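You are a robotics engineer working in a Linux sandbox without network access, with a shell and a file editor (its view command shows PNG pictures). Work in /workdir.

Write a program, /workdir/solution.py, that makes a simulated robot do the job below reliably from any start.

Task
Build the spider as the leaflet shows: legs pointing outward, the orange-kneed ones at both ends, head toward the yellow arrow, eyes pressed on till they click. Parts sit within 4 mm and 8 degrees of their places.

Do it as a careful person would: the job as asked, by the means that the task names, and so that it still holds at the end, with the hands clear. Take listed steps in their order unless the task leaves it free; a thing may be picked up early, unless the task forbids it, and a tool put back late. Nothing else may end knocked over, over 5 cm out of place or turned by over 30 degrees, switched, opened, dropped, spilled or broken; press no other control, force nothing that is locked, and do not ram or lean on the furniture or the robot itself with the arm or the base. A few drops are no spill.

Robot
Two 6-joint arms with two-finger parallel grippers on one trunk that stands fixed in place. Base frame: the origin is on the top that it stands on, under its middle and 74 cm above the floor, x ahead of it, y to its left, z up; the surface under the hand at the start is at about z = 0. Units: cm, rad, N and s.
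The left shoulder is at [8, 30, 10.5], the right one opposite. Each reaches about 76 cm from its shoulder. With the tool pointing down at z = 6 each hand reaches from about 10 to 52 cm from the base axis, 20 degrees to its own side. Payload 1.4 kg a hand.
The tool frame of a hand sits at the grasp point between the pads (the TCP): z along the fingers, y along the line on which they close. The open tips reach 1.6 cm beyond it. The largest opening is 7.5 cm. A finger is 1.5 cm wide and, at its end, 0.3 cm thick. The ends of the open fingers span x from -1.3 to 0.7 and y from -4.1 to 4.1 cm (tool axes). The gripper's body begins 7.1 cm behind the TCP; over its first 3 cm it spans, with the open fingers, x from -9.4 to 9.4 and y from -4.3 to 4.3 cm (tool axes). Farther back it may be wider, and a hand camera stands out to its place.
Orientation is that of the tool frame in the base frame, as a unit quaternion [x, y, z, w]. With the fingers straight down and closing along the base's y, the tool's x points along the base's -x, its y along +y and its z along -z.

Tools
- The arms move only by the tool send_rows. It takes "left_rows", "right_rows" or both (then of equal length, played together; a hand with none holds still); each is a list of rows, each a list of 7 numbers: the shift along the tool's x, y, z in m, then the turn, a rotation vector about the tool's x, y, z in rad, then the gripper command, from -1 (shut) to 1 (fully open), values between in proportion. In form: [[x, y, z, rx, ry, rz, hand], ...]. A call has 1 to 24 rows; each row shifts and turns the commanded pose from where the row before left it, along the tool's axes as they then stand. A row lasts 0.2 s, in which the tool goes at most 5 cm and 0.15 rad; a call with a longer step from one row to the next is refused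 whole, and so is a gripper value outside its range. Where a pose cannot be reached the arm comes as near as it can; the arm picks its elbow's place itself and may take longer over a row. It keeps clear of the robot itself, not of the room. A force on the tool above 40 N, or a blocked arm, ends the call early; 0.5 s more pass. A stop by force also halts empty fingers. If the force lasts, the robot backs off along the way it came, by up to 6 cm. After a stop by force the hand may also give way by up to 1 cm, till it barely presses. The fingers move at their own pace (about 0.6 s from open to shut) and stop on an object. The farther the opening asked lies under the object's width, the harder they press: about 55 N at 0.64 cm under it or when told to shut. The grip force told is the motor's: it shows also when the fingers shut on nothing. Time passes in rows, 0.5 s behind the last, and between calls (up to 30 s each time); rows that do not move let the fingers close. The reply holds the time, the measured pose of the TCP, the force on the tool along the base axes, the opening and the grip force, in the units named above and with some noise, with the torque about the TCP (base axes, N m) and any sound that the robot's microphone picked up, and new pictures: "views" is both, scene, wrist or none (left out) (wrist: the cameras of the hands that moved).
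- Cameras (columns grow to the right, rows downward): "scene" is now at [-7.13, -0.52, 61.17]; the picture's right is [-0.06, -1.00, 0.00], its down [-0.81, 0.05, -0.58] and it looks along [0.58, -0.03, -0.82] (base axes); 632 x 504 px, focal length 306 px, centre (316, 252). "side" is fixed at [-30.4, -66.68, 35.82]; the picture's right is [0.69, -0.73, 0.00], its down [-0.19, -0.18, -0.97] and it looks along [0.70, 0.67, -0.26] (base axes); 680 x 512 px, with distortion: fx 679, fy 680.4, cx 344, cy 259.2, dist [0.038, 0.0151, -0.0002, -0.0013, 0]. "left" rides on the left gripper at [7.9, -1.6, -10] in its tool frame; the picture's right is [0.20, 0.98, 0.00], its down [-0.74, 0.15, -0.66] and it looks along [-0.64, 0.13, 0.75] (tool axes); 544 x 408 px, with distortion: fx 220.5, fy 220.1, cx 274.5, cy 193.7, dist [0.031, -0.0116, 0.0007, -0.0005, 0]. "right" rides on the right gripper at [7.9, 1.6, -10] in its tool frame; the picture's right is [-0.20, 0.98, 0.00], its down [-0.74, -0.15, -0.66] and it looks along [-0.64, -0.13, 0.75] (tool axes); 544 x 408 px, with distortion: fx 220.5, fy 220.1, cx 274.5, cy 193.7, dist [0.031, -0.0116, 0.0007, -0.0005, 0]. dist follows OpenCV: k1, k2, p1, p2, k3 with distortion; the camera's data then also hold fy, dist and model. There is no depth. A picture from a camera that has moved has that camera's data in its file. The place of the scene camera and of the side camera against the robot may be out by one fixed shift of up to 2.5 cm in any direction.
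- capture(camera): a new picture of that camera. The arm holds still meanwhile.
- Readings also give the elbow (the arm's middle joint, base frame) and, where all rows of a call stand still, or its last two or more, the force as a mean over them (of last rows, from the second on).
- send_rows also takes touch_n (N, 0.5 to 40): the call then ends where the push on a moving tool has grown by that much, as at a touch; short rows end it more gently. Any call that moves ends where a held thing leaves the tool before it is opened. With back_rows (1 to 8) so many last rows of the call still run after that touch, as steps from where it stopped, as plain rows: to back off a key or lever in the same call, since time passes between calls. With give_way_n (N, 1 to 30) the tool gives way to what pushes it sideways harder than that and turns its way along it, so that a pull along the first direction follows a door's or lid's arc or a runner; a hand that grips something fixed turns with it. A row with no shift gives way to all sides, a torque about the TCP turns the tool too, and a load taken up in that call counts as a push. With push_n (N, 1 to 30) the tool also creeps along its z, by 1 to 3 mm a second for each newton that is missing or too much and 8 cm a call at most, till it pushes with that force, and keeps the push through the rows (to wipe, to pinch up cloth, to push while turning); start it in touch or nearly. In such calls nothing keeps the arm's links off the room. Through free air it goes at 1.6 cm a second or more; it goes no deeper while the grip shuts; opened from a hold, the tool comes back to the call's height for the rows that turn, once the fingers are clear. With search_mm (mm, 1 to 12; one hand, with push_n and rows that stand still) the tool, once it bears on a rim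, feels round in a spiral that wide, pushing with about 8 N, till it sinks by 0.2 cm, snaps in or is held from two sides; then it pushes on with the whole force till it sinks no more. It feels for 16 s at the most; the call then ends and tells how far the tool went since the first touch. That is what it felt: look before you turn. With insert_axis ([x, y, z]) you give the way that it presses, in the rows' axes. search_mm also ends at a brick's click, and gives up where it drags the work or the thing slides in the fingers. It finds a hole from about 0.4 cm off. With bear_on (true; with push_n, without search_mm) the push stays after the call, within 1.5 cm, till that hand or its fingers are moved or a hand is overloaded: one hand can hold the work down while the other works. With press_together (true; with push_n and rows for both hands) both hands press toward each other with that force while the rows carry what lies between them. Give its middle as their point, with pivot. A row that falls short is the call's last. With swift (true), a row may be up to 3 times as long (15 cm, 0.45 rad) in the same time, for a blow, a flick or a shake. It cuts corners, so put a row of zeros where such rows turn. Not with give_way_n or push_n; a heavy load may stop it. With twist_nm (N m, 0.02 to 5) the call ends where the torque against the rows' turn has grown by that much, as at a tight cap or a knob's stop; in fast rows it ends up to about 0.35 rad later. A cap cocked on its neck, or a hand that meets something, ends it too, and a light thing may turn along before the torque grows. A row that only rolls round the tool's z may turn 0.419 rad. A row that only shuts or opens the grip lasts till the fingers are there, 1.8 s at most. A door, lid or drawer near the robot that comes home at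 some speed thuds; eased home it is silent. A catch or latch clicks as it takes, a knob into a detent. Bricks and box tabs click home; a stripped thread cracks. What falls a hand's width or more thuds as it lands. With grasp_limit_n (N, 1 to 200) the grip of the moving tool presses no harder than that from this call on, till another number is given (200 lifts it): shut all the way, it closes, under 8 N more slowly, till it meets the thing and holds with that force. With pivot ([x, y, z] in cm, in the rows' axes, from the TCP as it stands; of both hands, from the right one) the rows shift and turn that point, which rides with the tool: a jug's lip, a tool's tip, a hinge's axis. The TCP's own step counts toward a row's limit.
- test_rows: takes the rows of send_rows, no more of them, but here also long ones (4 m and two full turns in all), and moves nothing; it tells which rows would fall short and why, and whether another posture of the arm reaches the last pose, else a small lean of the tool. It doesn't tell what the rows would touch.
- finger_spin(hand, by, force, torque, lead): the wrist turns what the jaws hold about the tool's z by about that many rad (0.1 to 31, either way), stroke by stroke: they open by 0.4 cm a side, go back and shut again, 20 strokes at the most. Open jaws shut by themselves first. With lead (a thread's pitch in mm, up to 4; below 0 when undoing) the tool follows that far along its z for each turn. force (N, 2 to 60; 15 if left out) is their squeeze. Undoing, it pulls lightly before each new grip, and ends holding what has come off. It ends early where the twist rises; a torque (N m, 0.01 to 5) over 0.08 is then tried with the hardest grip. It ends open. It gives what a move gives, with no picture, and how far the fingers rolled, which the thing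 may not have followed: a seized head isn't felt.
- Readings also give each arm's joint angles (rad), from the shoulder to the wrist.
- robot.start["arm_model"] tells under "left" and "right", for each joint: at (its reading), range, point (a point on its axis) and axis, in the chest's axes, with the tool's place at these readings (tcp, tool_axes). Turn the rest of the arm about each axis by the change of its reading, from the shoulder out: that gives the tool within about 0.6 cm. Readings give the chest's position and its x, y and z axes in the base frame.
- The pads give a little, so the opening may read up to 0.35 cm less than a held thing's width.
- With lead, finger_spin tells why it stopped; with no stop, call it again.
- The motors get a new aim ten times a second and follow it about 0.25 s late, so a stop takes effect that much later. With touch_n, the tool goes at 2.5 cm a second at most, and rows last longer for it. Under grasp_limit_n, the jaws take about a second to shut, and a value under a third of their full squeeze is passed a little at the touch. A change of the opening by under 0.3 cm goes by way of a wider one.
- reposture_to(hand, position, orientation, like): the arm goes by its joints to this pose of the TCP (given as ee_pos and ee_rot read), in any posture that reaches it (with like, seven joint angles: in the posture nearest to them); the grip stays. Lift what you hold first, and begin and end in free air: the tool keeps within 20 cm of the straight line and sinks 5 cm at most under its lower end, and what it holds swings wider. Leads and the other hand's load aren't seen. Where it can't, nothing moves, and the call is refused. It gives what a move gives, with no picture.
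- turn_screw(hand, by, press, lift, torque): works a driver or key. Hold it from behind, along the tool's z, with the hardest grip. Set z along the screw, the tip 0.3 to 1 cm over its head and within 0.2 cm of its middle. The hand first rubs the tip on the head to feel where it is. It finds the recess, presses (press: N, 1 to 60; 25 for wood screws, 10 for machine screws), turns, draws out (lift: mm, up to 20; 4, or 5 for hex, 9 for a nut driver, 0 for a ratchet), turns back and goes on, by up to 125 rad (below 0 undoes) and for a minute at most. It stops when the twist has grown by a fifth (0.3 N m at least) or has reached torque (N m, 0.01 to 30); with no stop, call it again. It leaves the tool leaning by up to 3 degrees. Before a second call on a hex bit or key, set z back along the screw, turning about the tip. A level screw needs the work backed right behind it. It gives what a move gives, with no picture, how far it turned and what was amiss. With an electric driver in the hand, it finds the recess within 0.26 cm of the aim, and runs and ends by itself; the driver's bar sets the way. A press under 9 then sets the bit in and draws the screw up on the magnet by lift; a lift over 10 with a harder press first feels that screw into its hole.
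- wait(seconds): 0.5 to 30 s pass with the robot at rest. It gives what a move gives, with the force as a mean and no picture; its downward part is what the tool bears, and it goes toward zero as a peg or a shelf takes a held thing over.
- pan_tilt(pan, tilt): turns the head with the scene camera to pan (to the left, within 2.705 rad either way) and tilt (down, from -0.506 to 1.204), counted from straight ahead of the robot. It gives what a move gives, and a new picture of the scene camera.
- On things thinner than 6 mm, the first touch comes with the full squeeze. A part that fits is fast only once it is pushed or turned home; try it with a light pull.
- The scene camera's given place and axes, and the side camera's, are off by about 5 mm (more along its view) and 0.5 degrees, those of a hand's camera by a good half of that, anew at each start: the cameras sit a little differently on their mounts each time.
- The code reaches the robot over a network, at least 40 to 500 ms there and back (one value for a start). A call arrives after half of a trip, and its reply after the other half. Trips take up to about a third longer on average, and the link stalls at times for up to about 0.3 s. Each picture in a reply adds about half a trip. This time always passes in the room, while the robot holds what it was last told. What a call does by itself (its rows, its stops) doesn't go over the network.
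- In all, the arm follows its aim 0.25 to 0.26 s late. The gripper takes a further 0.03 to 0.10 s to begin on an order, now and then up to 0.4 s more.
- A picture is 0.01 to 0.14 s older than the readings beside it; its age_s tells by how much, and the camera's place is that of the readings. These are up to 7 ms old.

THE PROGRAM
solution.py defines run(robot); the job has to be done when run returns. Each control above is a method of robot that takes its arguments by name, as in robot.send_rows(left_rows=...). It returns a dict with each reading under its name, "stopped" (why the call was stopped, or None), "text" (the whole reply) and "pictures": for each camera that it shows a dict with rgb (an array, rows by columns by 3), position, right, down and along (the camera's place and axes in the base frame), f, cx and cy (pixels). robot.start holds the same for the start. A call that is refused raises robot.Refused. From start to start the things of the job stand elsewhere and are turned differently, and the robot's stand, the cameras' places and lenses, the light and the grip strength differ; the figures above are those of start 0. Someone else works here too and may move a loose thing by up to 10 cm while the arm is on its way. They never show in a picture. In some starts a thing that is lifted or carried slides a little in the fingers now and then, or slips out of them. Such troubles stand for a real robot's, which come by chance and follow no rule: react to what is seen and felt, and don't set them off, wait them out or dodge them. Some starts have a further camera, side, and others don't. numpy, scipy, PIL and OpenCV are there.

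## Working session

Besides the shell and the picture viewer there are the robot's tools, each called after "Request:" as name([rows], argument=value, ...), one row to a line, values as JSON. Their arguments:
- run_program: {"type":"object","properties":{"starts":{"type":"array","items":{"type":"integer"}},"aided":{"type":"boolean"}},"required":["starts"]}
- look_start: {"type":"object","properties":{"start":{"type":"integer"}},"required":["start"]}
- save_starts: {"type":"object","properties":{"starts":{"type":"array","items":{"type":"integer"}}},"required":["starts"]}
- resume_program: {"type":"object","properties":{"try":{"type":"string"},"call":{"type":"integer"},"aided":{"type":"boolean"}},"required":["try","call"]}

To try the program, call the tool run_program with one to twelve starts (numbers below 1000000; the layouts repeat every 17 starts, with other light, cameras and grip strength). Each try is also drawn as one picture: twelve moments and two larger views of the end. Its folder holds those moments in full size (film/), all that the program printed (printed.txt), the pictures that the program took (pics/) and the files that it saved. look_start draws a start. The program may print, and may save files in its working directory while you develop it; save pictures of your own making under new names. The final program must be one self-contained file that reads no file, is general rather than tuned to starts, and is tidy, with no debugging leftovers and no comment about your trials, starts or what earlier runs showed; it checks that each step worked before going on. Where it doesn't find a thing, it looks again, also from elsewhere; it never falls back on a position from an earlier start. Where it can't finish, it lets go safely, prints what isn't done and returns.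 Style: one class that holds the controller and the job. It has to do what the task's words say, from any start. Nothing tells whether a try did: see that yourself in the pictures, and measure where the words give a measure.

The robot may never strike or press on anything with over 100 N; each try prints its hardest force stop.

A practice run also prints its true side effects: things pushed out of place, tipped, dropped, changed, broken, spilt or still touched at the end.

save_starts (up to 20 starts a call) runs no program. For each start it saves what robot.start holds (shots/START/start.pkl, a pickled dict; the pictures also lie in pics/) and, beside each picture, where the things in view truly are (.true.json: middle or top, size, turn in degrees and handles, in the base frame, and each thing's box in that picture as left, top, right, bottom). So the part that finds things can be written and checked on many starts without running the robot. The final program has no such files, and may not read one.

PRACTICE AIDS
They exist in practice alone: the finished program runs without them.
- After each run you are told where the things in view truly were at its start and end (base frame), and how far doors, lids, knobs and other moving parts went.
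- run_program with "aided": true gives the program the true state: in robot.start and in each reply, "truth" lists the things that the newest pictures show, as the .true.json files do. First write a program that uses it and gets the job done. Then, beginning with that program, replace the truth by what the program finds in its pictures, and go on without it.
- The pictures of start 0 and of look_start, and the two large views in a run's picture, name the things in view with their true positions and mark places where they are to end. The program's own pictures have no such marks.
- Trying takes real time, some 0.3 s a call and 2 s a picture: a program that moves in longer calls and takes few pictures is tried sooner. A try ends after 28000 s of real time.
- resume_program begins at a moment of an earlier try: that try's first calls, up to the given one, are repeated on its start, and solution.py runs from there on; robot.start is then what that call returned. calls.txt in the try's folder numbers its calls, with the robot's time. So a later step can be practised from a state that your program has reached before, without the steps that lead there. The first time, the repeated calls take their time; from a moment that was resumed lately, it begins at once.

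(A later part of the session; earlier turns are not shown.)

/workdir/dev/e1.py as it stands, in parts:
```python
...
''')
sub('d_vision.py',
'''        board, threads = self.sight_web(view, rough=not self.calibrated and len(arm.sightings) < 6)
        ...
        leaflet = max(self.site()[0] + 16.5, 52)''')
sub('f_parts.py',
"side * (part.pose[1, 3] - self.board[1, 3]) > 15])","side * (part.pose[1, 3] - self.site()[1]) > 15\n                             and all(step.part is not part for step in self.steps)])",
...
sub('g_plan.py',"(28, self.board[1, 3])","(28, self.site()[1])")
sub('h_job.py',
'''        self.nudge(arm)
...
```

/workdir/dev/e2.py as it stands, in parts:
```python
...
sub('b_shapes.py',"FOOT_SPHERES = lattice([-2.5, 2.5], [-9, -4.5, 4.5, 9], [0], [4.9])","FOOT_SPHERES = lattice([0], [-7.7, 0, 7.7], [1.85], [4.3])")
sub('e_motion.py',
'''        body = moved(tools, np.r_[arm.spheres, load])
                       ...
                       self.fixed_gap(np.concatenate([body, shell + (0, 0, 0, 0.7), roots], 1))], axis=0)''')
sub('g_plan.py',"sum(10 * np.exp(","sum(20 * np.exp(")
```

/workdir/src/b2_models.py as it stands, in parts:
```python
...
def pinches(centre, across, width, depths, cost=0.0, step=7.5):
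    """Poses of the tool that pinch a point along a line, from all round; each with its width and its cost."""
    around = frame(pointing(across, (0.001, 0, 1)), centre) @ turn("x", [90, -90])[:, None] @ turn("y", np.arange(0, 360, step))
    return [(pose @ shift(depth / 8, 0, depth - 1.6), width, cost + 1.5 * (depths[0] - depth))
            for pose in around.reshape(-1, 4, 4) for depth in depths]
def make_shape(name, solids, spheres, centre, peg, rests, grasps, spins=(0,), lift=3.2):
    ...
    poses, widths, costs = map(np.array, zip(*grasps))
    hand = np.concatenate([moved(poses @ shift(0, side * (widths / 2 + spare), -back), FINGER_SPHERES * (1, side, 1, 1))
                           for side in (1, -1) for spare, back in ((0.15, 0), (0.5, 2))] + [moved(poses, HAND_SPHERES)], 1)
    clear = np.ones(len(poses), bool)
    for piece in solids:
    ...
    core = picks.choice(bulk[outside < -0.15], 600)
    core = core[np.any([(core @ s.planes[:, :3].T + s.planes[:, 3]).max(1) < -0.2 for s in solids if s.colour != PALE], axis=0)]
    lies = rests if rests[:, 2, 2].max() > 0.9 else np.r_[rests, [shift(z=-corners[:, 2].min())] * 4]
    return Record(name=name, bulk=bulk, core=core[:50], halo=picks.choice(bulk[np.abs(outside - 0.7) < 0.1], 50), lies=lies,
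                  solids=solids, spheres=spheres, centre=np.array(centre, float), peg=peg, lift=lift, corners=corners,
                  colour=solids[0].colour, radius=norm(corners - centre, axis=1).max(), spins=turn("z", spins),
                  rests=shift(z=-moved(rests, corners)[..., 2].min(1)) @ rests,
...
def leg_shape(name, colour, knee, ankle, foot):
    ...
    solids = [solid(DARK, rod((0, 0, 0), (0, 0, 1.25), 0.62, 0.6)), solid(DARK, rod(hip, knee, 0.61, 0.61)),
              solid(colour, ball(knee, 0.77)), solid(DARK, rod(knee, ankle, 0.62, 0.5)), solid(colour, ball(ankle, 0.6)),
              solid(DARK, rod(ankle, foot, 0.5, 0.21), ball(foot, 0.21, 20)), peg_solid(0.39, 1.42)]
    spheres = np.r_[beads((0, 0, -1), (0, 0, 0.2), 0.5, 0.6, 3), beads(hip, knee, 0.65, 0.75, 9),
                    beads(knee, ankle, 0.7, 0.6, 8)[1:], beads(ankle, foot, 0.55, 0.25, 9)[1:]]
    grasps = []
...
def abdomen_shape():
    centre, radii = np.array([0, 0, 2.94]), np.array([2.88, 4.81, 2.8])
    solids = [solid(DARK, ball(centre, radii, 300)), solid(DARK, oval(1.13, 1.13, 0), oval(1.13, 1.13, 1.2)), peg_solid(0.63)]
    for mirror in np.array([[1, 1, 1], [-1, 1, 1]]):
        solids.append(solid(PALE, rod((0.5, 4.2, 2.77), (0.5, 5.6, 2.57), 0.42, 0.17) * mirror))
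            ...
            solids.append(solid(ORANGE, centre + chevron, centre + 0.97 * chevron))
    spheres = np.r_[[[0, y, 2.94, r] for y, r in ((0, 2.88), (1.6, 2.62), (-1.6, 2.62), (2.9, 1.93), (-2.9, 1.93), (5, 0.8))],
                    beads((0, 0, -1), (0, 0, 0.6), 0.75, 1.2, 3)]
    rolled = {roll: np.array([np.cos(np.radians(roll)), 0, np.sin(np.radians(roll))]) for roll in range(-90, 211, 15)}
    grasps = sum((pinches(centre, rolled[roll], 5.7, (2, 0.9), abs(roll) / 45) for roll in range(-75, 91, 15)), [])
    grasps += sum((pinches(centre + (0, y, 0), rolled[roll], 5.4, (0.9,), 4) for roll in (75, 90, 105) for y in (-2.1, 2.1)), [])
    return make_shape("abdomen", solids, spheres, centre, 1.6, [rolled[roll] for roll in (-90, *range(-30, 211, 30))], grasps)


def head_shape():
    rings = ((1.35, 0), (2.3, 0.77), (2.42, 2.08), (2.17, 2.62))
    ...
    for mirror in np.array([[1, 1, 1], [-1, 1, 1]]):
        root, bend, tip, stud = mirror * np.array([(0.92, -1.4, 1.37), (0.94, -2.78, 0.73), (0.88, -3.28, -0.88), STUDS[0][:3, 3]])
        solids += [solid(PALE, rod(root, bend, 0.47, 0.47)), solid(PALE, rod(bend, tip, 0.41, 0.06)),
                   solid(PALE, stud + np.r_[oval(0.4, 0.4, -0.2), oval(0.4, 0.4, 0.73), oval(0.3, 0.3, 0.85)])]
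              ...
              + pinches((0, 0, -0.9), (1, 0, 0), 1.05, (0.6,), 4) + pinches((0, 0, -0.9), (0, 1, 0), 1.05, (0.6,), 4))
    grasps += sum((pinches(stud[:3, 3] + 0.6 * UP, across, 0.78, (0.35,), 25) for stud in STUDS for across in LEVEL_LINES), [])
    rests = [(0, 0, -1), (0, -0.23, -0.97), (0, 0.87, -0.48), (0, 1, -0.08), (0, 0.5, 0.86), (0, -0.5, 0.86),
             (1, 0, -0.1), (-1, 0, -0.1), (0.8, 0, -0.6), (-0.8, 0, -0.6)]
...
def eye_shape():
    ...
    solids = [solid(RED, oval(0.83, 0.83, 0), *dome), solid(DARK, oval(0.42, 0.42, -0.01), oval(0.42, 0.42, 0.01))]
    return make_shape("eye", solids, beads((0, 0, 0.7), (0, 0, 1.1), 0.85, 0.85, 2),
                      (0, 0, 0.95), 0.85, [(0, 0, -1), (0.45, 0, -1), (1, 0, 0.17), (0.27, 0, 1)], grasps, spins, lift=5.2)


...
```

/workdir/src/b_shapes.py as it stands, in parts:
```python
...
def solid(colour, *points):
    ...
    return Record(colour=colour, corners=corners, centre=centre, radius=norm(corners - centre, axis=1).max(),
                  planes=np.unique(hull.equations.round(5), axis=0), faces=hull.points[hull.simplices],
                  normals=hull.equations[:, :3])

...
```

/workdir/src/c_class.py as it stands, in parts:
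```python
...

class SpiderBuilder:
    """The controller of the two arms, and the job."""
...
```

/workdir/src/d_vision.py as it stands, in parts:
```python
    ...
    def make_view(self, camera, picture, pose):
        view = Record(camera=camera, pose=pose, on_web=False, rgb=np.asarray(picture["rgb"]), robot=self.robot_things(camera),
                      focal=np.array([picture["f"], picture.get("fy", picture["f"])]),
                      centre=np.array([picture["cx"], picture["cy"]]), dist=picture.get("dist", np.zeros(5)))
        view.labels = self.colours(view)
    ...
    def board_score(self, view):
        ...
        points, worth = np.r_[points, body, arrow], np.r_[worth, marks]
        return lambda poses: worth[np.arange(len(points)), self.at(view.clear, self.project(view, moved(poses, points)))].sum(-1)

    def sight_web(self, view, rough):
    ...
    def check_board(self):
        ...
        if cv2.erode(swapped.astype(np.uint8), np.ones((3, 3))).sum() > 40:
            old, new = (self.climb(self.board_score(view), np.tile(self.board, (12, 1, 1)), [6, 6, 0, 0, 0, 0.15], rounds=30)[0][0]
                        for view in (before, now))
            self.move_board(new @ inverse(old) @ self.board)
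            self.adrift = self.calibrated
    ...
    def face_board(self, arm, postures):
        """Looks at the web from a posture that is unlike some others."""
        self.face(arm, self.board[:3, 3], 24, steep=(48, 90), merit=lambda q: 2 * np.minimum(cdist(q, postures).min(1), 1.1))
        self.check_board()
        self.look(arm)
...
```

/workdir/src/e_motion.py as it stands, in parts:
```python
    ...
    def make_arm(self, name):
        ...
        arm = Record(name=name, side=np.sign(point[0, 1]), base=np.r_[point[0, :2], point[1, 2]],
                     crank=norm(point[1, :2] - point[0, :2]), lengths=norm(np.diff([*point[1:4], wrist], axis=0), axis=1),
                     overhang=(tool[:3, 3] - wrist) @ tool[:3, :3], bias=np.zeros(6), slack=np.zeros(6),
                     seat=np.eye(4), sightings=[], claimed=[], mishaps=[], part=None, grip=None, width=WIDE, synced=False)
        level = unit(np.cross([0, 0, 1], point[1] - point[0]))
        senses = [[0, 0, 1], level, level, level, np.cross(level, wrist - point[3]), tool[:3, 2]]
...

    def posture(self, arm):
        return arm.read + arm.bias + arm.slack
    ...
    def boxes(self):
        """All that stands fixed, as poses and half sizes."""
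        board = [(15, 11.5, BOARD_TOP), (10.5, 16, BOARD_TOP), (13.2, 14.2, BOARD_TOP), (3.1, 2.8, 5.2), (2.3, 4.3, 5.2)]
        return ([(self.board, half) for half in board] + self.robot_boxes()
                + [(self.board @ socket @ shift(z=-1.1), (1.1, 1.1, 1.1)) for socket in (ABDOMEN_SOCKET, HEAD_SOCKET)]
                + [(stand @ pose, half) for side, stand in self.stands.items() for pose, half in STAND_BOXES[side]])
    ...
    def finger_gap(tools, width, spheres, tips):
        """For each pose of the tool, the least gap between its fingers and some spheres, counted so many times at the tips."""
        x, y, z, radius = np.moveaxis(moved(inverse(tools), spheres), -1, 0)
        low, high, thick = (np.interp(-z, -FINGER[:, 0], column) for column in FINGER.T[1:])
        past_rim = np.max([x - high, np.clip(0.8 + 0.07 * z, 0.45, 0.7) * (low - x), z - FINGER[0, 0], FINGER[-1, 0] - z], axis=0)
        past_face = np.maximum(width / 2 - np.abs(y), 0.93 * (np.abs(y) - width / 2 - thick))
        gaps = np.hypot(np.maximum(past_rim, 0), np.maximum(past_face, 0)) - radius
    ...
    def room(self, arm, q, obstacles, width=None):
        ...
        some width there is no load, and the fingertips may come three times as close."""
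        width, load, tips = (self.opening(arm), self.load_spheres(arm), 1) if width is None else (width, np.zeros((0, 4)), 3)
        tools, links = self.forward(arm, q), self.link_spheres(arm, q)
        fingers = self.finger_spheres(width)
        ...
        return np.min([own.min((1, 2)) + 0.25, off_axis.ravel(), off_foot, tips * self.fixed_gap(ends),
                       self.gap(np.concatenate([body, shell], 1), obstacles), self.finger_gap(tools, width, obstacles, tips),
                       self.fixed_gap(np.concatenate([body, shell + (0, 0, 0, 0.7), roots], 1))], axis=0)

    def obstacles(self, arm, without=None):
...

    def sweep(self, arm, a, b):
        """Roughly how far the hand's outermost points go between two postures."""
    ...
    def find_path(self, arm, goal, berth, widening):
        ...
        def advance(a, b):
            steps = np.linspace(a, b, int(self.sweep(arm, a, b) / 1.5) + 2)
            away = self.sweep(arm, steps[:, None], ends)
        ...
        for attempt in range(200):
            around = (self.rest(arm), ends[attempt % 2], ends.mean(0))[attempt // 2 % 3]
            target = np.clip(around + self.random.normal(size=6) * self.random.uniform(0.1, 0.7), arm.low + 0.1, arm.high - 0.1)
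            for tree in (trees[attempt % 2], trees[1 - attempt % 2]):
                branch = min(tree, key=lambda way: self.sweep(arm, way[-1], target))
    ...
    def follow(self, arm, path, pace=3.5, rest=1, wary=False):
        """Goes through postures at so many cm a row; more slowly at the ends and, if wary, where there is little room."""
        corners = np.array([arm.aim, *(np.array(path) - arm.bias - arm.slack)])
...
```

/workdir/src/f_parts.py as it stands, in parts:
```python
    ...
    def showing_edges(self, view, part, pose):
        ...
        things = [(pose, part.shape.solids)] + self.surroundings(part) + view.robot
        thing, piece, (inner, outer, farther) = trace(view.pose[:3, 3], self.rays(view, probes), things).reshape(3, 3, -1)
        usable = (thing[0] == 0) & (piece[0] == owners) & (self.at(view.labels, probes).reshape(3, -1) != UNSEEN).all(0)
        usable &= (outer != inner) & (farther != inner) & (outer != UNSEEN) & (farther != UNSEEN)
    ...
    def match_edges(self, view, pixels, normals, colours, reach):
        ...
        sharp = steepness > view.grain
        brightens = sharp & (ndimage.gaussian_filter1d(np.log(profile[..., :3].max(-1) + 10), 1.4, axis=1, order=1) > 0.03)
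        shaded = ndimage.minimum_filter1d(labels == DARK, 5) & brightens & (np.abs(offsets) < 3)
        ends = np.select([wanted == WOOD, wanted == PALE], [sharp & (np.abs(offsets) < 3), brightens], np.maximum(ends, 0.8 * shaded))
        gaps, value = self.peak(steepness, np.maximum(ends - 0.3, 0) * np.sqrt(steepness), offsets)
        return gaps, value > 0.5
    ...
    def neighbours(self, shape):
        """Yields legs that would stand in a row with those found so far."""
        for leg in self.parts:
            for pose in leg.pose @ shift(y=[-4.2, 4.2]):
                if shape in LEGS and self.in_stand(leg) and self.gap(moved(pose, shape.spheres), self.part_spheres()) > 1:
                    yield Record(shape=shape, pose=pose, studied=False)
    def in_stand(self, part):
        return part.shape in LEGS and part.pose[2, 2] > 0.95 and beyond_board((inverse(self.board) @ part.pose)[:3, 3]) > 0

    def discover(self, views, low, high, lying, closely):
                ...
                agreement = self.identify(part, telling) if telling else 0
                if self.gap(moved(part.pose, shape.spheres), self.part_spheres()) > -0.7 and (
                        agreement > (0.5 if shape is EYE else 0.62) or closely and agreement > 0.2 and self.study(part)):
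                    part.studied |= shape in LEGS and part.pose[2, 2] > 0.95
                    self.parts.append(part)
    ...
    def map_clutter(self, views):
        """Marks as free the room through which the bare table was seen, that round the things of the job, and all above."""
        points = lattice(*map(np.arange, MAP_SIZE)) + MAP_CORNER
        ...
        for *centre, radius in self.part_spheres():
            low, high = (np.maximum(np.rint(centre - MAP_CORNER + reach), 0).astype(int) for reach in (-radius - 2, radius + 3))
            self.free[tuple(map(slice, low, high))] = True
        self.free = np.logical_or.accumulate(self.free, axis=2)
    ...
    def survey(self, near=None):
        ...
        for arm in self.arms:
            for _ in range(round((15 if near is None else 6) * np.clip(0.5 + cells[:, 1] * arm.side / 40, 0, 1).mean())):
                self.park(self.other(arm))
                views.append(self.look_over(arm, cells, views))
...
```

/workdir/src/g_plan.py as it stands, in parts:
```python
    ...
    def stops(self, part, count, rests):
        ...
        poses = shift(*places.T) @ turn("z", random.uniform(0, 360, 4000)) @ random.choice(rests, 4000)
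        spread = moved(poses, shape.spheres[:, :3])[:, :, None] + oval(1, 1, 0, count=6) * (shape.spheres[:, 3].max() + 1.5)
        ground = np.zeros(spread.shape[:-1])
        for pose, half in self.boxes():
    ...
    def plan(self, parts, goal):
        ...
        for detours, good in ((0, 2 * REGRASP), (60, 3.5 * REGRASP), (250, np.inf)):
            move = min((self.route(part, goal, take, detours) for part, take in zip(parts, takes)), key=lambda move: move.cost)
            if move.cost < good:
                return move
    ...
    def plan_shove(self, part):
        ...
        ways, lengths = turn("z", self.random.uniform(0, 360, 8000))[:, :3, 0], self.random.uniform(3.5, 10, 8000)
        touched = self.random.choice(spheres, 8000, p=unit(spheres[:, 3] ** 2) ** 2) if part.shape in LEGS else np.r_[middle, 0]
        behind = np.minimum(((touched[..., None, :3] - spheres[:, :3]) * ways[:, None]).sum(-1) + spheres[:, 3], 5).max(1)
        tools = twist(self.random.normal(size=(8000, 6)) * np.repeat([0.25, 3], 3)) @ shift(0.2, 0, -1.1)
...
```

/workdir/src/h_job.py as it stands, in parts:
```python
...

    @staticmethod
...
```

```bash
cd /workdir && cp -r src src_before_tidy && cd dev && python - <<'E'
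from ed import *
import re,glob
sub('b_shapes.py','''planes=np.unique(hull.equations.round(5), axis=0), faces=hull.points[hull.simplices],
                  normals=hull.equations[:, :3])''','planes=np.unique(hull.equations.round(5), axis=0))')
method('e_motion.py','rest','')
sub('e_motion.py','    def sweep(self, arm, a, b):','    @staticmethod\n    def sweep(a, b):','    def posture(self, arm):','    @staticmethod\n    def posture(arm):')
for f in glob.glob('/workdir/src/[c-h]_*.py'):
    t=open(f).read(); t=t.replace('self.sweep(arm, ','self.sweep(').replace('self.rest(arm)','FOLDED'); open(f,'w').write(t)
t=open('/workdir/src/c_class.py').read()
a=t.index('WIDE = '); b=t.index('class Spider')
t=t[:a]+'''# -------------------------------------------------------------------------------- controller

WIDE = 7.5  # the largest opening of the fingers
AJAR = 2.6  # their opening while a hand only looks
EMPTY = 0.3  # under this opening they hold nothing
LET_GO = 0.6  # by so much they open to let go
BACK = 5.0  # from so far back a hand comes to a grasp
HOVER = 0.45  # so high over its socket a part is lined up
FAR = 3.0  # gaps wider than this aren't measured
REGRASP = 12  # the cost of putting a part down and taking it anew
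FOLDED = np.radians([0, -25, 88, 80, 0, 0])  # a posture with the hand high above the table
ROCKING = np.radians(1.1) * np.array([1, 1, -1, 1, 1, 1])  # a swing that frees the joints from friction
MAP_CORNER = np.array([-10, -100, 0.5])
MAP_SIZE = np.array([75, 200, 11])


'''+t[b:]
open('/workdir/src/c_class.py','w').write(t)
sub('b2_models.py',
'''    around = frame(pointing(across, (0.001, 0, 1)), centre) @ turn("x", [90, -90])[:, None] @ turn("y", np.arange(0, 360, step))
''','''    line = frame(pointing(across, (0.001, 0, 1)), centre)
    around = line @ turn("x", [90, -90])[:, None] @ turn("y", np.arange(0, 360, step))
''',
'''    hand = np.concatenate([moved(poses @ shift(0, side * (widths / 2 + spare), -back), FINGER_SPHERES * (1, side, 1, 1))
                           for side in (1, -1) for spare, back in ((0.15, 0), (0.5, 2))] + [moved(poses, HAND_SPHERES)], 1)
''','''    fingers = [moved(poses @ shift(0, side * (widths / 2 + spare), -back), FINGER_SPHERES * (1, side, 1, 1))
               for side in (1, -1) for spare, back in ((0.15, 0), (0.5, 2))]
    hand = np.concatenate([*fingers, moved(poses, HAND_SPHERES)], 1)
''',
'''    core = core[np.any([(core @ s.planes[:, :3].T + s.planes[:, 3]).max(1) < -0.2 for s in solids if s.colour != PALE], axis=0)]
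''','''    within = [(core @ s.planes[:, :3].T + s.planes[:, 3]).max(1) < -0.2 for s in solids if s.colour != PALE]
    core, halo = core[np.any(within, axis=0)][:50], picks.choice(bulk[np.abs(outside - 0.7) < 0.1], 50)
''',
'''    return Record(name=name, bulk=bulk, core=core[:50], halo=picks.choice(bulk[np.abs(outside - 0.7) < 0.1], 50), lies=lies,
                  solids=solids, spheres=spheres, centre=np.array(centre, float), peg=peg, lift=lift, corners=corners,
''','''    return Record(name=name, solids=solids, spheres=spheres, corners=corners, bulk=bulk, core=core, halo=halo,
                  centre=np.array(centre, float), peg=peg, lift=lift, lies=lies,
''',
'''              solid(colour, ball(knee, 0.77)), solid(DARK, rod(knee, ankle, 0.62, 0.5)), solid(colour, ball(ankle, 0.6)),
              solid(DARK, rod(ankle, foot, 0.5, 0.21), ball(foot, 0.21, 20)), peg_solid(0.39, 1.42)]
''','''              solid(colour, ball(knee, 0.77)), solid(DARK, rod(knee, ankle, 0.62, 0.5)),
              solid(colour, ball(ankle, 0.6)), solid(DARK, rod(ankle, foot, 0.5, 0.21), ball(foot, 0.21, 20)),
              peg_solid(0.39, 1.42)]
''',
'''oval(1.13, 1.13, 1.2)), peg_solid(0.63)]''','''oval(1.13, 1.13, 1.2)),
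              peg_solid(0.63)]''',
'''    spheres = np.r_[[[0, y, 2.94, r] for y, r in ((0, 2.88), (1.6, 2.62), (-1.6, 2.62), (2.9, 1.93), (-2.9, 1.93), (5, 0.8))],
                    beads((0, 0, -1), (0, 0, 0.6), 0.75, 1.2, 3)]
''','''    girths = ((0, 2.88), (1.6, 2.62), (-1.6, 2.62), (2.9, 1.93), (-2.9, 1.93), (5, 0.8))
    spheres = np.r_[[[0, y, 2.94, radius] for y, radius in girths], beads((0, 0, -1), (0, 0, 0.6), 0.75, 1.2, 3)]
''',
'''    grasps += sum((pinches(centre + (0, y, 0), rolled[roll], 5.4, (0.9,), 4) for roll in (75, 90, 105) for y in (-2.1, 2.1)), [])
    return make_shape("abdomen", solids, spheres, centre, 1.6, [rolled[roll] for roll in (-90, *range(-30, 211, 30))], grasps)
''','''    grasps += sum((pinches(centre + (0, y, 0), rolled[roll], 5.4, (0.9,), 4)
                   for roll in (75, 90, 105) for y in (-2.1, 2.1)), [])
    rests = [rolled[roll] for roll in (-90, *range(-30, 211, 30))]
    return make_shape("abdomen", solids, spheres, centre, 1.6, rests, grasps)
''',
'''        root, bend, tip, stud = mirror * np.array([(0.92, -1.4, 1.37), (0.94, -2.78, 0.73), (0.88, -3.28, -0.88), STUDS[0][:3, 3]])
''','''        root, bend, tip = mirror * np.array([(0.92, -1.4, 1.37), (0.94, -2.78, 0.73), (0.88, -3.28, -0.88)])
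        stud = mirror * STUDS[0][:3, 3]
''',
'''(0.35,), 25) for stud in STUDS''','''(0.35,), 25)
                   for stud in STUDS''',
'''    return make_shape("eye", solids, beads((0, 0, 0.7), (0, 0, 1.1), 0.85, 0.85, 2),
                      (0, 0, 0.95), 0.85, [(0, 0, -1), (0.45, 0, -1), (1, 0, 0.17), (0.27, 0, 1)], grasps, spins, lift=5.2)
''','''    spheres = beads((0, 0, 0.7), (0, 0, 1.1), 0.85, 0.85, 2)
    rests = [(0, 0, -1), (0.45, 0, -1), (1, 0, 0.17), (0.27, 0, 1)]
    return make_shape("eye", solids, spheres, (0, 0, 0.95), 0.85, rests, grasps, spins, lift=5.2)
''')
sub('d_vision.py',
'''        return lambda poses: worth[np.arange(len(points)), self.at(view.clear, self.project(view, moved(poses, points)))].sum(-1)
''','''        rows = np.arange(len(points))
        return lambda poses: worth[rows, self.at(view.clear, self.project(view, moved(poses, points)))].sum(-1)
''',
'''            old, new = (self.climb(self.board_score(view), np.tile(self.board, (12, 1, 1)), [6, 6, 0, 0, 0, 0.15], rounds=30)[0][0]
                        for view in (before, now))
''','''            poses, spread = np.tile(self.board, (12, 1, 1)), [6, 6, 0, 0, 0, 0.15]
            old, new = (self.climb(self.board_score(view), poses, spread, rounds=30)[0][0] for view in (before, now))
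''')
sub('e_motion.py',
'''        board = [(15, 11.5, BOARD_TOP), (10.5, 16, BOARD_TOP), (13.2, 14.2, BOARD_TOP), (3.1, 2.8, 5.2), (2.3, 4.3, 5.2)]
        return ([(self.board, half) for half in board] + self.robot_boxes()
''','''        board = [(15, 11.5, BOARD_TOP), (10.5, 16, BOARD_TOP), (13.2, 14.2, BOARD_TOP)]
        body = [(3.1, 2.8, 5.2), (2.3, 4.3, 5.2)]
        return ([(self.board, half) for half in board + body] + self.robot_boxes()
''',
'''"""For each pose of the tool, the least gap between its fingers and some spheres, counted so many times at the tips."""''',
'''"""For each pose of the tool, the least gap between its fingers and some spheres. A gap at the tips
        counts so many times."""''',
'''        width, load, tips = (self.opening(arm), self.load_spheres(arm), 1) if width is None else (width, np.zeros((0, 4)), 3)
''','''        load, tips = np.zeros((0, 4)), 3
        if width is None:
            width, load, tips = self.opening(arm), self.load_spheres(arm), 1
''',
'''            target = np.clip(around + self.random.normal(size=6) * self.random.uniform(0.1, 0.7), arm.low + 0.1, arm.high - 0.1)
''','''            target = around + self.random.normal(size=6) * self.random.uniform(0.1, 0.7)
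            target = np.clip(target, arm.low + 0.1, arm.high - 0.1)
''',
'''more slowly at the ends and, if wary, where there is little room."""''','''more slowly at the ends and, if wary, in narrow places."""''',
'''        cost = self.sweep(q, self.posture(arm)) / 100 + 3 * stretch ** 2 + np.abs(slope - np.clip(slope, *steep)) / 5
''','''        cost = self.sweep(q, self.posture(arm)) / 100 + 3 * stretch ** 2 + np.abs(slope - np.clip(slope, *steep)) / 5
''')
sub('f_parts.py',
'''        thing, piece, (inner, outer, farther) = trace(view.pose[:3, 3], self.rays(view, probes), things).reshape(3, 3, -1)
''','''        met = trace(view.pose[:3, 3], self.rays(view, probes), things)
        thing, piece, (inner, outer, farther) = met.reshape(3, 3, -1)
''',
'''        brightens = sharp & (ndimage.gaussian_filter1d(np.log(profile[..., :3].max(-1) + 10), 1.4, axis=1, order=1) > 0.03)
''','''        brightness = np.log(profile[..., :3].max(-1) + 10)
        brightens = sharp & (ndimage.gaussian_filter1d(brightness, 1.4, axis=1, order=1) > 0.03)
''',
'''        for leg in self.parts:
            for pose in leg.pose @ shift(y=[-4.2, 4.2]):
                if shape in LEGS and self.in_stand(leg) and self.gap(''','''        for leg in filter(self.in_stand, self.parts):
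            for pose in leg.pose @ shift(y=[-4.2, 4.2]):
                if shape in LEGS and self.gap(''',
'''        return part.shape in LEGS and part.pose[2, 2] > 0.95 and beyond_board((inverse(self.board) @ part.pose)[:3, 3]) > 0
''','''        off_board = beyond_board((inverse(self.board) @ part.pose)[:3, 3]) > 0
        return part.shape in LEGS and part.pose[2, 2] > 0.95 and off_board
''',
'''                if self.gap(moved(part.pose, shape.spheres), self.part_spheres()) > -0.7 and (
                        agreement > (0.5 if shape is EYE else 0.62) or closely and agreement > 0.2 and self.study(part)):
''','''                apart = self.gap(moved(part.pose, shape.spheres), self.part_spheres()) > -0.7
                sure = agreement > (0.5 if shape is EYE else 0.62)
                if apart and (sure or closely and agreement > 0.2 and self.study(part)):
''',
'''"""Marks as free the room through which the bare table was seen, that round the things of the job, and all above."""''',
'''"""Marks as free the room through which the bare table was seen, that round the job's things, and all above."""''',
'''            low, high = (np.maximum(np.rint(centre - MAP_CORNER + reach), 0).astype(int) for reach in (-radius - 2, radius + 3))
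''','''            low, high = np.maximum(np.rint(centre - MAP_CORNER + [[-radius - 2], [radius + 3]]), 0).astype(int)
''',
'''            for _ in range(round((15 if near is None else 6) * np.clip(0.5 + cells[:, 1] * arm.side / 40, 0, 1).mean())):
''','''            share = np.clip(0.5 + cells[:, 1] * arm.side / 40, 0, 1).mean()
            for _ in range(round((15 if near is None else 6) * share)):
''')
sub('g_plan.py',
'''        spread = moved(poses, shape.spheres[:, :3])[:, :, None] + oval(1, 1, 0, count=6) * (shape.spheres[:, 3].max() + 1.5)
''','''        margin = shape.spheres[:, 3].max() + 1.5
        spread = moved(poses, shape.spheres[:, :3])[:, :, None] + oval(margin, margin, 0, count=6)
''',
'''            move = min((self.route(part, goal, take, detours) for part, take in zip(parts, takes)), key=lambda move: move.cost)
''','''            moves = [self.route(part, goal, take, detours) for part, take in zip(parts, takes)]
            move = min(moves, key=lambda move: move.cost)
''',
'''        touched = self.random.choice(spheres, 8000, p=unit(spheres[:, 3] ** 2) ** 2) if part.shape in LEGS else np.r_[middle, 0]
        behind = np.minimum(((touched[..., None, :3] - spheres[:, :3]) * ways[:, None]).sum(-1) + spheres[:, 3], 5).max(1)
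''','''        touched = middle
        if part.shape in LEGS:
            touched = self.random.choice(spheres[:, :3], 8000, p=unit(spheres[:, 3] ** 2) ** 2)
        behind = ((touched[..., None, :] - spheres[:, :3]) * ways[:, None]).sum(-1) + spheres[:, 3]
        behind = np.minimum(behind.max(1), 5)
''','frame(pos=touched[..., :3] + ways','frame(pos=touched + ways',
'''            rows = np.flatnonzero(usable & (self.leeway(arm, q).min(0) > 0) & (np.abs(q - q[0]).max((0, 2)) < 2.5))[:600]
''','''            reached = (self.leeway(arm, q).min(0) > 0) & (np.abs(q - q[0]).max((0, 2)) < 2.5)
            rows = np.flatnonzero(usable & reached)[:600]
''')
sub('h_job.py',
'''"""Corrects a part's pose, which is good to so many cm and rad, from some pictures. Tells whether they show it."""''',
'''"""Corrects a part's pose, good to so many cm and rad, from some pictures. Tells whether they show it."""''',
'''        spare = next((spare for spare in (1.6, 1.2, 0.9)
                      if self.room(arm, way_in, self.obstacles(arm, part), move.width + spare).min() > spare / 3), LET_GO)
''','''        obstacles = self.obstacles(arm, part)
        spare = next((spare for spare in (1.6, 1.2, 0.9)
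                      if self.room(arm, way_in, obstacles, move.width + spare).min() > spare / 3), LET_GO)
''',
'''        parts = [part for part in self.parts if part.shape is shape and all(''','''        parts = [part for part in self.parts
                 if part.shape is shape and all(''')
sub('d_vision.py',
'''rgb=np.asarray(picture["rgb"]), robot=self.robot_things(camera),
                      focal=np.array([picture["f"], picture.get("fy", picture["f"])]),
''','''rgb=np.asarray(picture["rgb"]),
                      robot=self.robot_things(camera), focal=np.array([picture["f"], picture.get("fy", picture["f"])]),
''',
'''steep=(48, 90), merit=lambda''','''steep=(48, 90),
                  merit=lambda''')
sub('e_motion.py',
'''                     crank=norm(point[1, :2] - point[0, :2]), lengths=norm(np.diff([*point[1:4], wrist], axis=0), axis=1),
                     overhang=(tool[:3, 3] - wrist) @ tool[:3, :3], bias=np.zeros(6), slack=np.zeros(6),
                     seat=np.eye(4), sightings=[], claimed=[], mishaps=[], part=None, grip=None, width=WIDE, synced=False)
''','''                     crank=norm(point[1, :2] - point[0, :2]), overhang=(tool[:3, 3] - wrist) @ tool[:3, :3],
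                     lengths=norm(np.diff([*point[1:4], wrist], axis=0), axis=1),
                     bias=np.zeros(6), slack=np.zeros(6), seat=np.eye(4), sightings=[],
                     claimed=[], mishaps=[], part=None, grip=None, width=WIDE, synced=False)
''',
'''(low - x), z - FINGER[0, 0]''','''(low - x),
                           z - FINGER[0, 0]''',
'''obstacles), self.finger_gap(tools, width, obstacles, tips),
''','''obstacles),
                       self.finger_gap(tools, width, obstacles, tips),
''')
sub('f_parts.py','''brightens], np.maximum(ends, 0.8 * shaded))''','''brightens],
                         np.maximum(ends, 0.8 * shaded))''')
E
cd /workdir && src/build.sh && awk 'length>120 {print FNR": "$0}' solution.py; grep -n 'self.rest\|sweep(arm' solution.py; cp solution.py tmp/new.py; cd src_before_tidy && cat a_head.py b_shapes.py b2_models.py [c-h]_*.py z_run.py | grep -v '#DEV' > ../tmp/old.py; cd ../tmp && python - <<'E'
import old,new,numpy as np
for n in 'LONG_LEG SHORT_LEG ABDOMEN HEAD EYE'.split():
    a,b=getattr(old,n),getattr(new,n); assert set(a.__dict__)==set(b.__dict__)
    print(n,[k for k in a.__dict__ if k!='solids' and not np.array_equal(a.__dict__[k],b.__dict__[k])])
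E
cat ../dev/p1.py; grep -l SHOVE ../runs/035*/log.txt; grep -B3 -A3 SHOVE ../runs/035_start71/log.txt | cut -c1-150
```

```text
1318:         self.clutter = ndimage.distance_transform_edt(self.free | (ndimage.uniform_filter(1.0 * self.free, 3) > 0.87)) - 0.5
LONG_LEG []
SHORT_LEG []
ABDOMEN []
HEAD []
EYE []
# offline plan check from truth
from dv import *
import json
SH={'long spider leg':LONG_LEG,'short spider leg':SHORT_LEG,'spider abdomen':ABDOMEN,'spider head':HEAD,'spider eye':EYE}
def truth(n):
    T={}
    import glob
    for f in glob.glob(f'/workdir/shots/{n}/pics/*.true.json'):
        for t in json.load(open(f))['things']: T[(t['name'],tuple(t['centre']))]=t
    return list(T.values())
def world(n):
    from fake import Fake
    f=Fake(n); s=SpiderBuilder(f); s.raise_arms(); s.clutter+=9
    for t in truth(n):
        if t['name']=='web board': s.board=shift(*t['centre'][:2])@turn('z',t['yaw'])
        if t['name'] in SH:
            sh=SH[t['name']]; R=np.eye(4)
            if t['tilt']>20: R=sh.rests[np.argmin(abs(angle(sh.rests[:,:3,2],UP)-t['tilt']))].copy(); R[:3,3]=0
            s.parts.append(Record(shape=sh,studied=False,pose=frame(pos=t['centre'])@turn('z',t['yaw'])@R@frame(pos=-(sh.corners.min(0)+sh.corners.max(0))/2)))
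    s.find_stands(); return s
if __name__=='__main__':
  for n in map(int,sys.argv[1:]):
    s=world(n); out=[]; t0=time.time()
    for st in s.steps:
        for k in range(5):
            goal=(s.steps[9].part.pose if st.shape is EYE and s.steps[9].part else s.board@HEAD_SOCKET if st.shape is EYE else s.board)@st.socket
            P=[p for p in s.parts if p.shape is st.shape and all(x.part is not p for x in s.steps)]
            if not P: out.append('--'); break
            try: m=s.plan(P,goal)
            except RuntimeError as e: m=None
            if m is None: out.append('FAIL '+st.shape.name); break
            out.append('%s%s%.0f(%.0f>%.0f)%s'%(st.shape.name[0],m.arm.name[0].upper(),m.cost,angle((m.part.pose@m.grasp)[:3,2],-UP),angle((m.stop.pose@m.grasp)[:3,2],-UP),('' if st.shape is not HEAD else 'w%.1f'%m.width)+('' if m.stop.last else '..')))
            m.part.pose=m.stop.pose
            if m.stop.last: st.part=m.part; break
    print(n,' '.join(out),'%.0fs'%(time.time()-t0),flush=True)
../runs/035_start71/log.txt
1122    sunk 0.5 0.5 [ 0.01 -0.03  0.07] [-0.2 -0.4  1.6] 0
1131      #31 locate long leg 0.89 [1, 1] [-0.04  0.07  0.13  0.24  0.23 -1.57]
1131    left [-0.04  0.07  0.13  0.24  0.23 -1.57]
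1142    SHOVE left [12.68 28.42  3.42] [15.79 38.35  3.42]
1197 TROUBLE the head had to be pushed out of a corner
1197      #32 trouble
1230      #33 survey
```

```bash
cd /workdir/dev && python - <<'E'
from ed import *
sub('f_parts.py','''        self.clutter = ndimage.distance_transform_edt(self.free | (ndimage.uniform_filter(1.0 * self.free, 3) > 0.87)) - 0.5
''','''        specks = ndimage.uniform_filter(1.0 * self.free, 3) > 0.87
        self.clutter = ndimage.distance_transform_edt(self.free | specks) - 0.5
''')
E
../src/build.sh && python - <<'E'
from dv import *
s,_=dump('035_start71',31)
for a in s.arms: a.read=a.aim=FOLDED-a.bias; a.part=None
for sh in (HEAD,):
    p=[p for p in s.parts if p.shape is sh][0]; r=s.plan_shove(p); print(r[0].name,r[1][:3,3],r[2][:3,3])
p=Record(shape=SHORT_LEG,pose=shift(20,-5)@SHORT_LEG.rests[0],studied=True); s.parts.append(p)
try: r=s.plan_shove(p); print(r[0].name,r[1][:3,3],r[2][:3,3])
except RuntimeError as e: print(e)
s.map_clutter([]); print(s.free.mean())
E
cp ../solution.py ../tmp/final_v1.py
```

```text
left [13.34 28.52  3.23] [14.71 34.55  3.23]
the short leg lies where no hand can get at it
0.818969696969697
```

Request:
run_program(starts=[102])

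```text
start 102: the program ran to its end; ended at 1353 s after 601 calls; force stops 0; side effects: none; picture: runs/036_start102/film.png
truly, at the start (base frame, cm): web board middle [34.7, 1.5, 2.6], turned -93.0 degrees; long spider leg middle [37.9, -27.8, 6.1], turned 5.0 degrees; long spider leg middle [37.6, -23.7, 6.1], turned 5.0 degrees; short spider leg middle [37.0, -32.1, 5.5], turned 5.0 degrees; short spider leg middle [35.9, -19.6, 5.5], turned 5.0 degrees; short spider leg middle [44.5, 21.9, 5.5], turned 0.0 degrees; short spider leg middle [44.4, 30.3, 5.5], turned 0.0 degrees; long spider leg middle [45.8, 26.1, 6.1], turned 0.0 degrees; long spider leg middle [45.7, 34.5, 6.1], turned 0.0 degrees; spider abdomen middle [23.8, -36.6, 3.6], turned -96.0 degrees; spider head middle [30.1, 33.9, 3.8], turned 47.0 degrees; spider eye middle [25.9, 21.4, 2.2], turned -53.0 degrees; spider eye middle [35.8, 20.2, 2.2], turned 4.0 degrees; parts stand middle [39.2, 28.2, 2.4], turned -90.0 degrees; parts stand middle [31.2, -26.3, 2.4], turned -85.0 degrees; yellow plug middle [34.9, -46.0, 0.7], turned 176.0 degrees
truly, at the end (base frame, cm): web board middle [34.7, 1.5, 2.6], turned -93.0 degrees; long spider leg middle [43.1, 6.8, 6.5], turned 36.0 degrees; long spider leg middle [26.8, 7.7, 6.5], turned 139.0 degrees; short spider leg middle [37.6, 8.5, 5.9], turned 70.0 degrees; short spider leg middle [32.6, 8.7, 5.9], turned 103.0 degrees; short spider leg middle [31.9, -5.5, 5.9], turned -108.0 degrees; short spider leg middle [36.9, -5.7, 5.9], turned -75.0 degrees; long spider leg middle [42.6, -4.5, 6.5], turned -40.0 degrees; long spider leg middle [26.3, -3.8, 6.5], turned -144.0 degrees; spider abdomen middle [44.8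, 1.0, 5.4], turned -93.0 degrees; spider head middle [27.0, 1.9, 4.5], turned -93.0 degrees; spider eye middle [27.7, 0.7, 7.3], turned -67.0 degrees; spider eye middle [27.8, 3.0, 7.3], turned -102.0 degrees; parts stand middle [31.2, -26.3, 2.4], turned -85.0 degrees; parts stand middle [39.2, 28.2, 2.4], turned -90.0 degrees; yellow plug middle [34.9, -46.0, 0.7], turned 176.0 degrees
truly, parts that move: brown prop box lid flap turns from 90 (shut) to 0 (open) degrees: 0 at the start, 0 to 0 on the way, 0 at the end
The spider is built.
```

View /workdir/runs/036_start102/film.png

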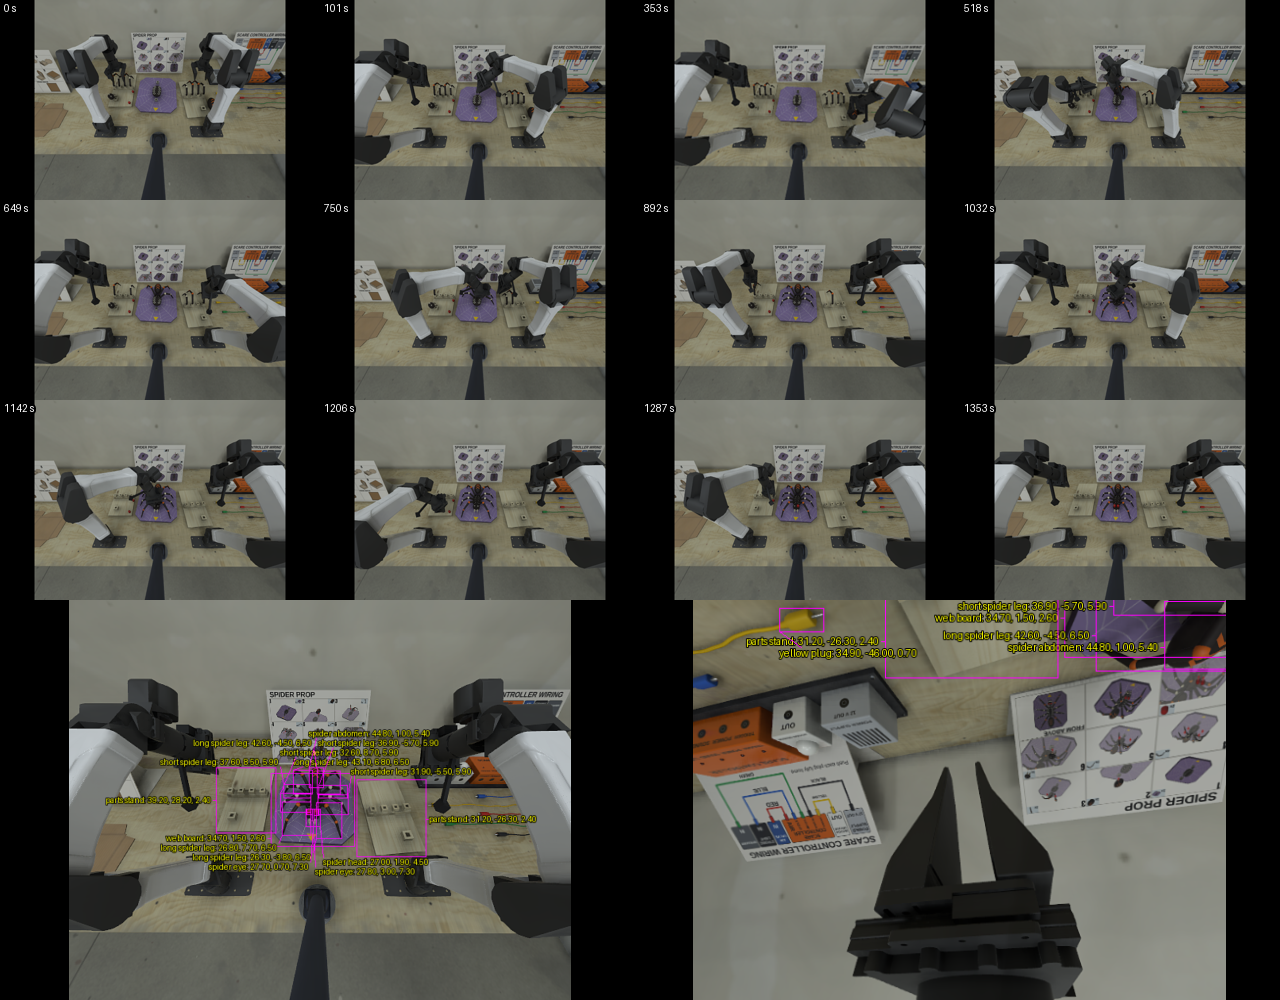

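```bash
cd /workdir && ls runs/036_start102 runs/036_start102/film && tail -3 runs/036_start102/calls.txt | cut -c1-300; df -h . | tail -1; du -sh runs
```

```text
runs/036_start102:
calls.txt
film
film.png
pics
printed.txt
solution.py

runs/036_start102/film:
00_0s.png
01_101s.png
02_353s.png
03_518s.png
04_649s.png
05_750s.png
06_892s.png
07_1032s.png
08_1142s.png
09_1206s.png
10_1287s.png
11_1353s.png
599 1347.9 s send_rows
600 1348.2 s capture
601 1353.4 s send_rows
/dev/vda        252G   16G   66G  20% /
15G	runs
```

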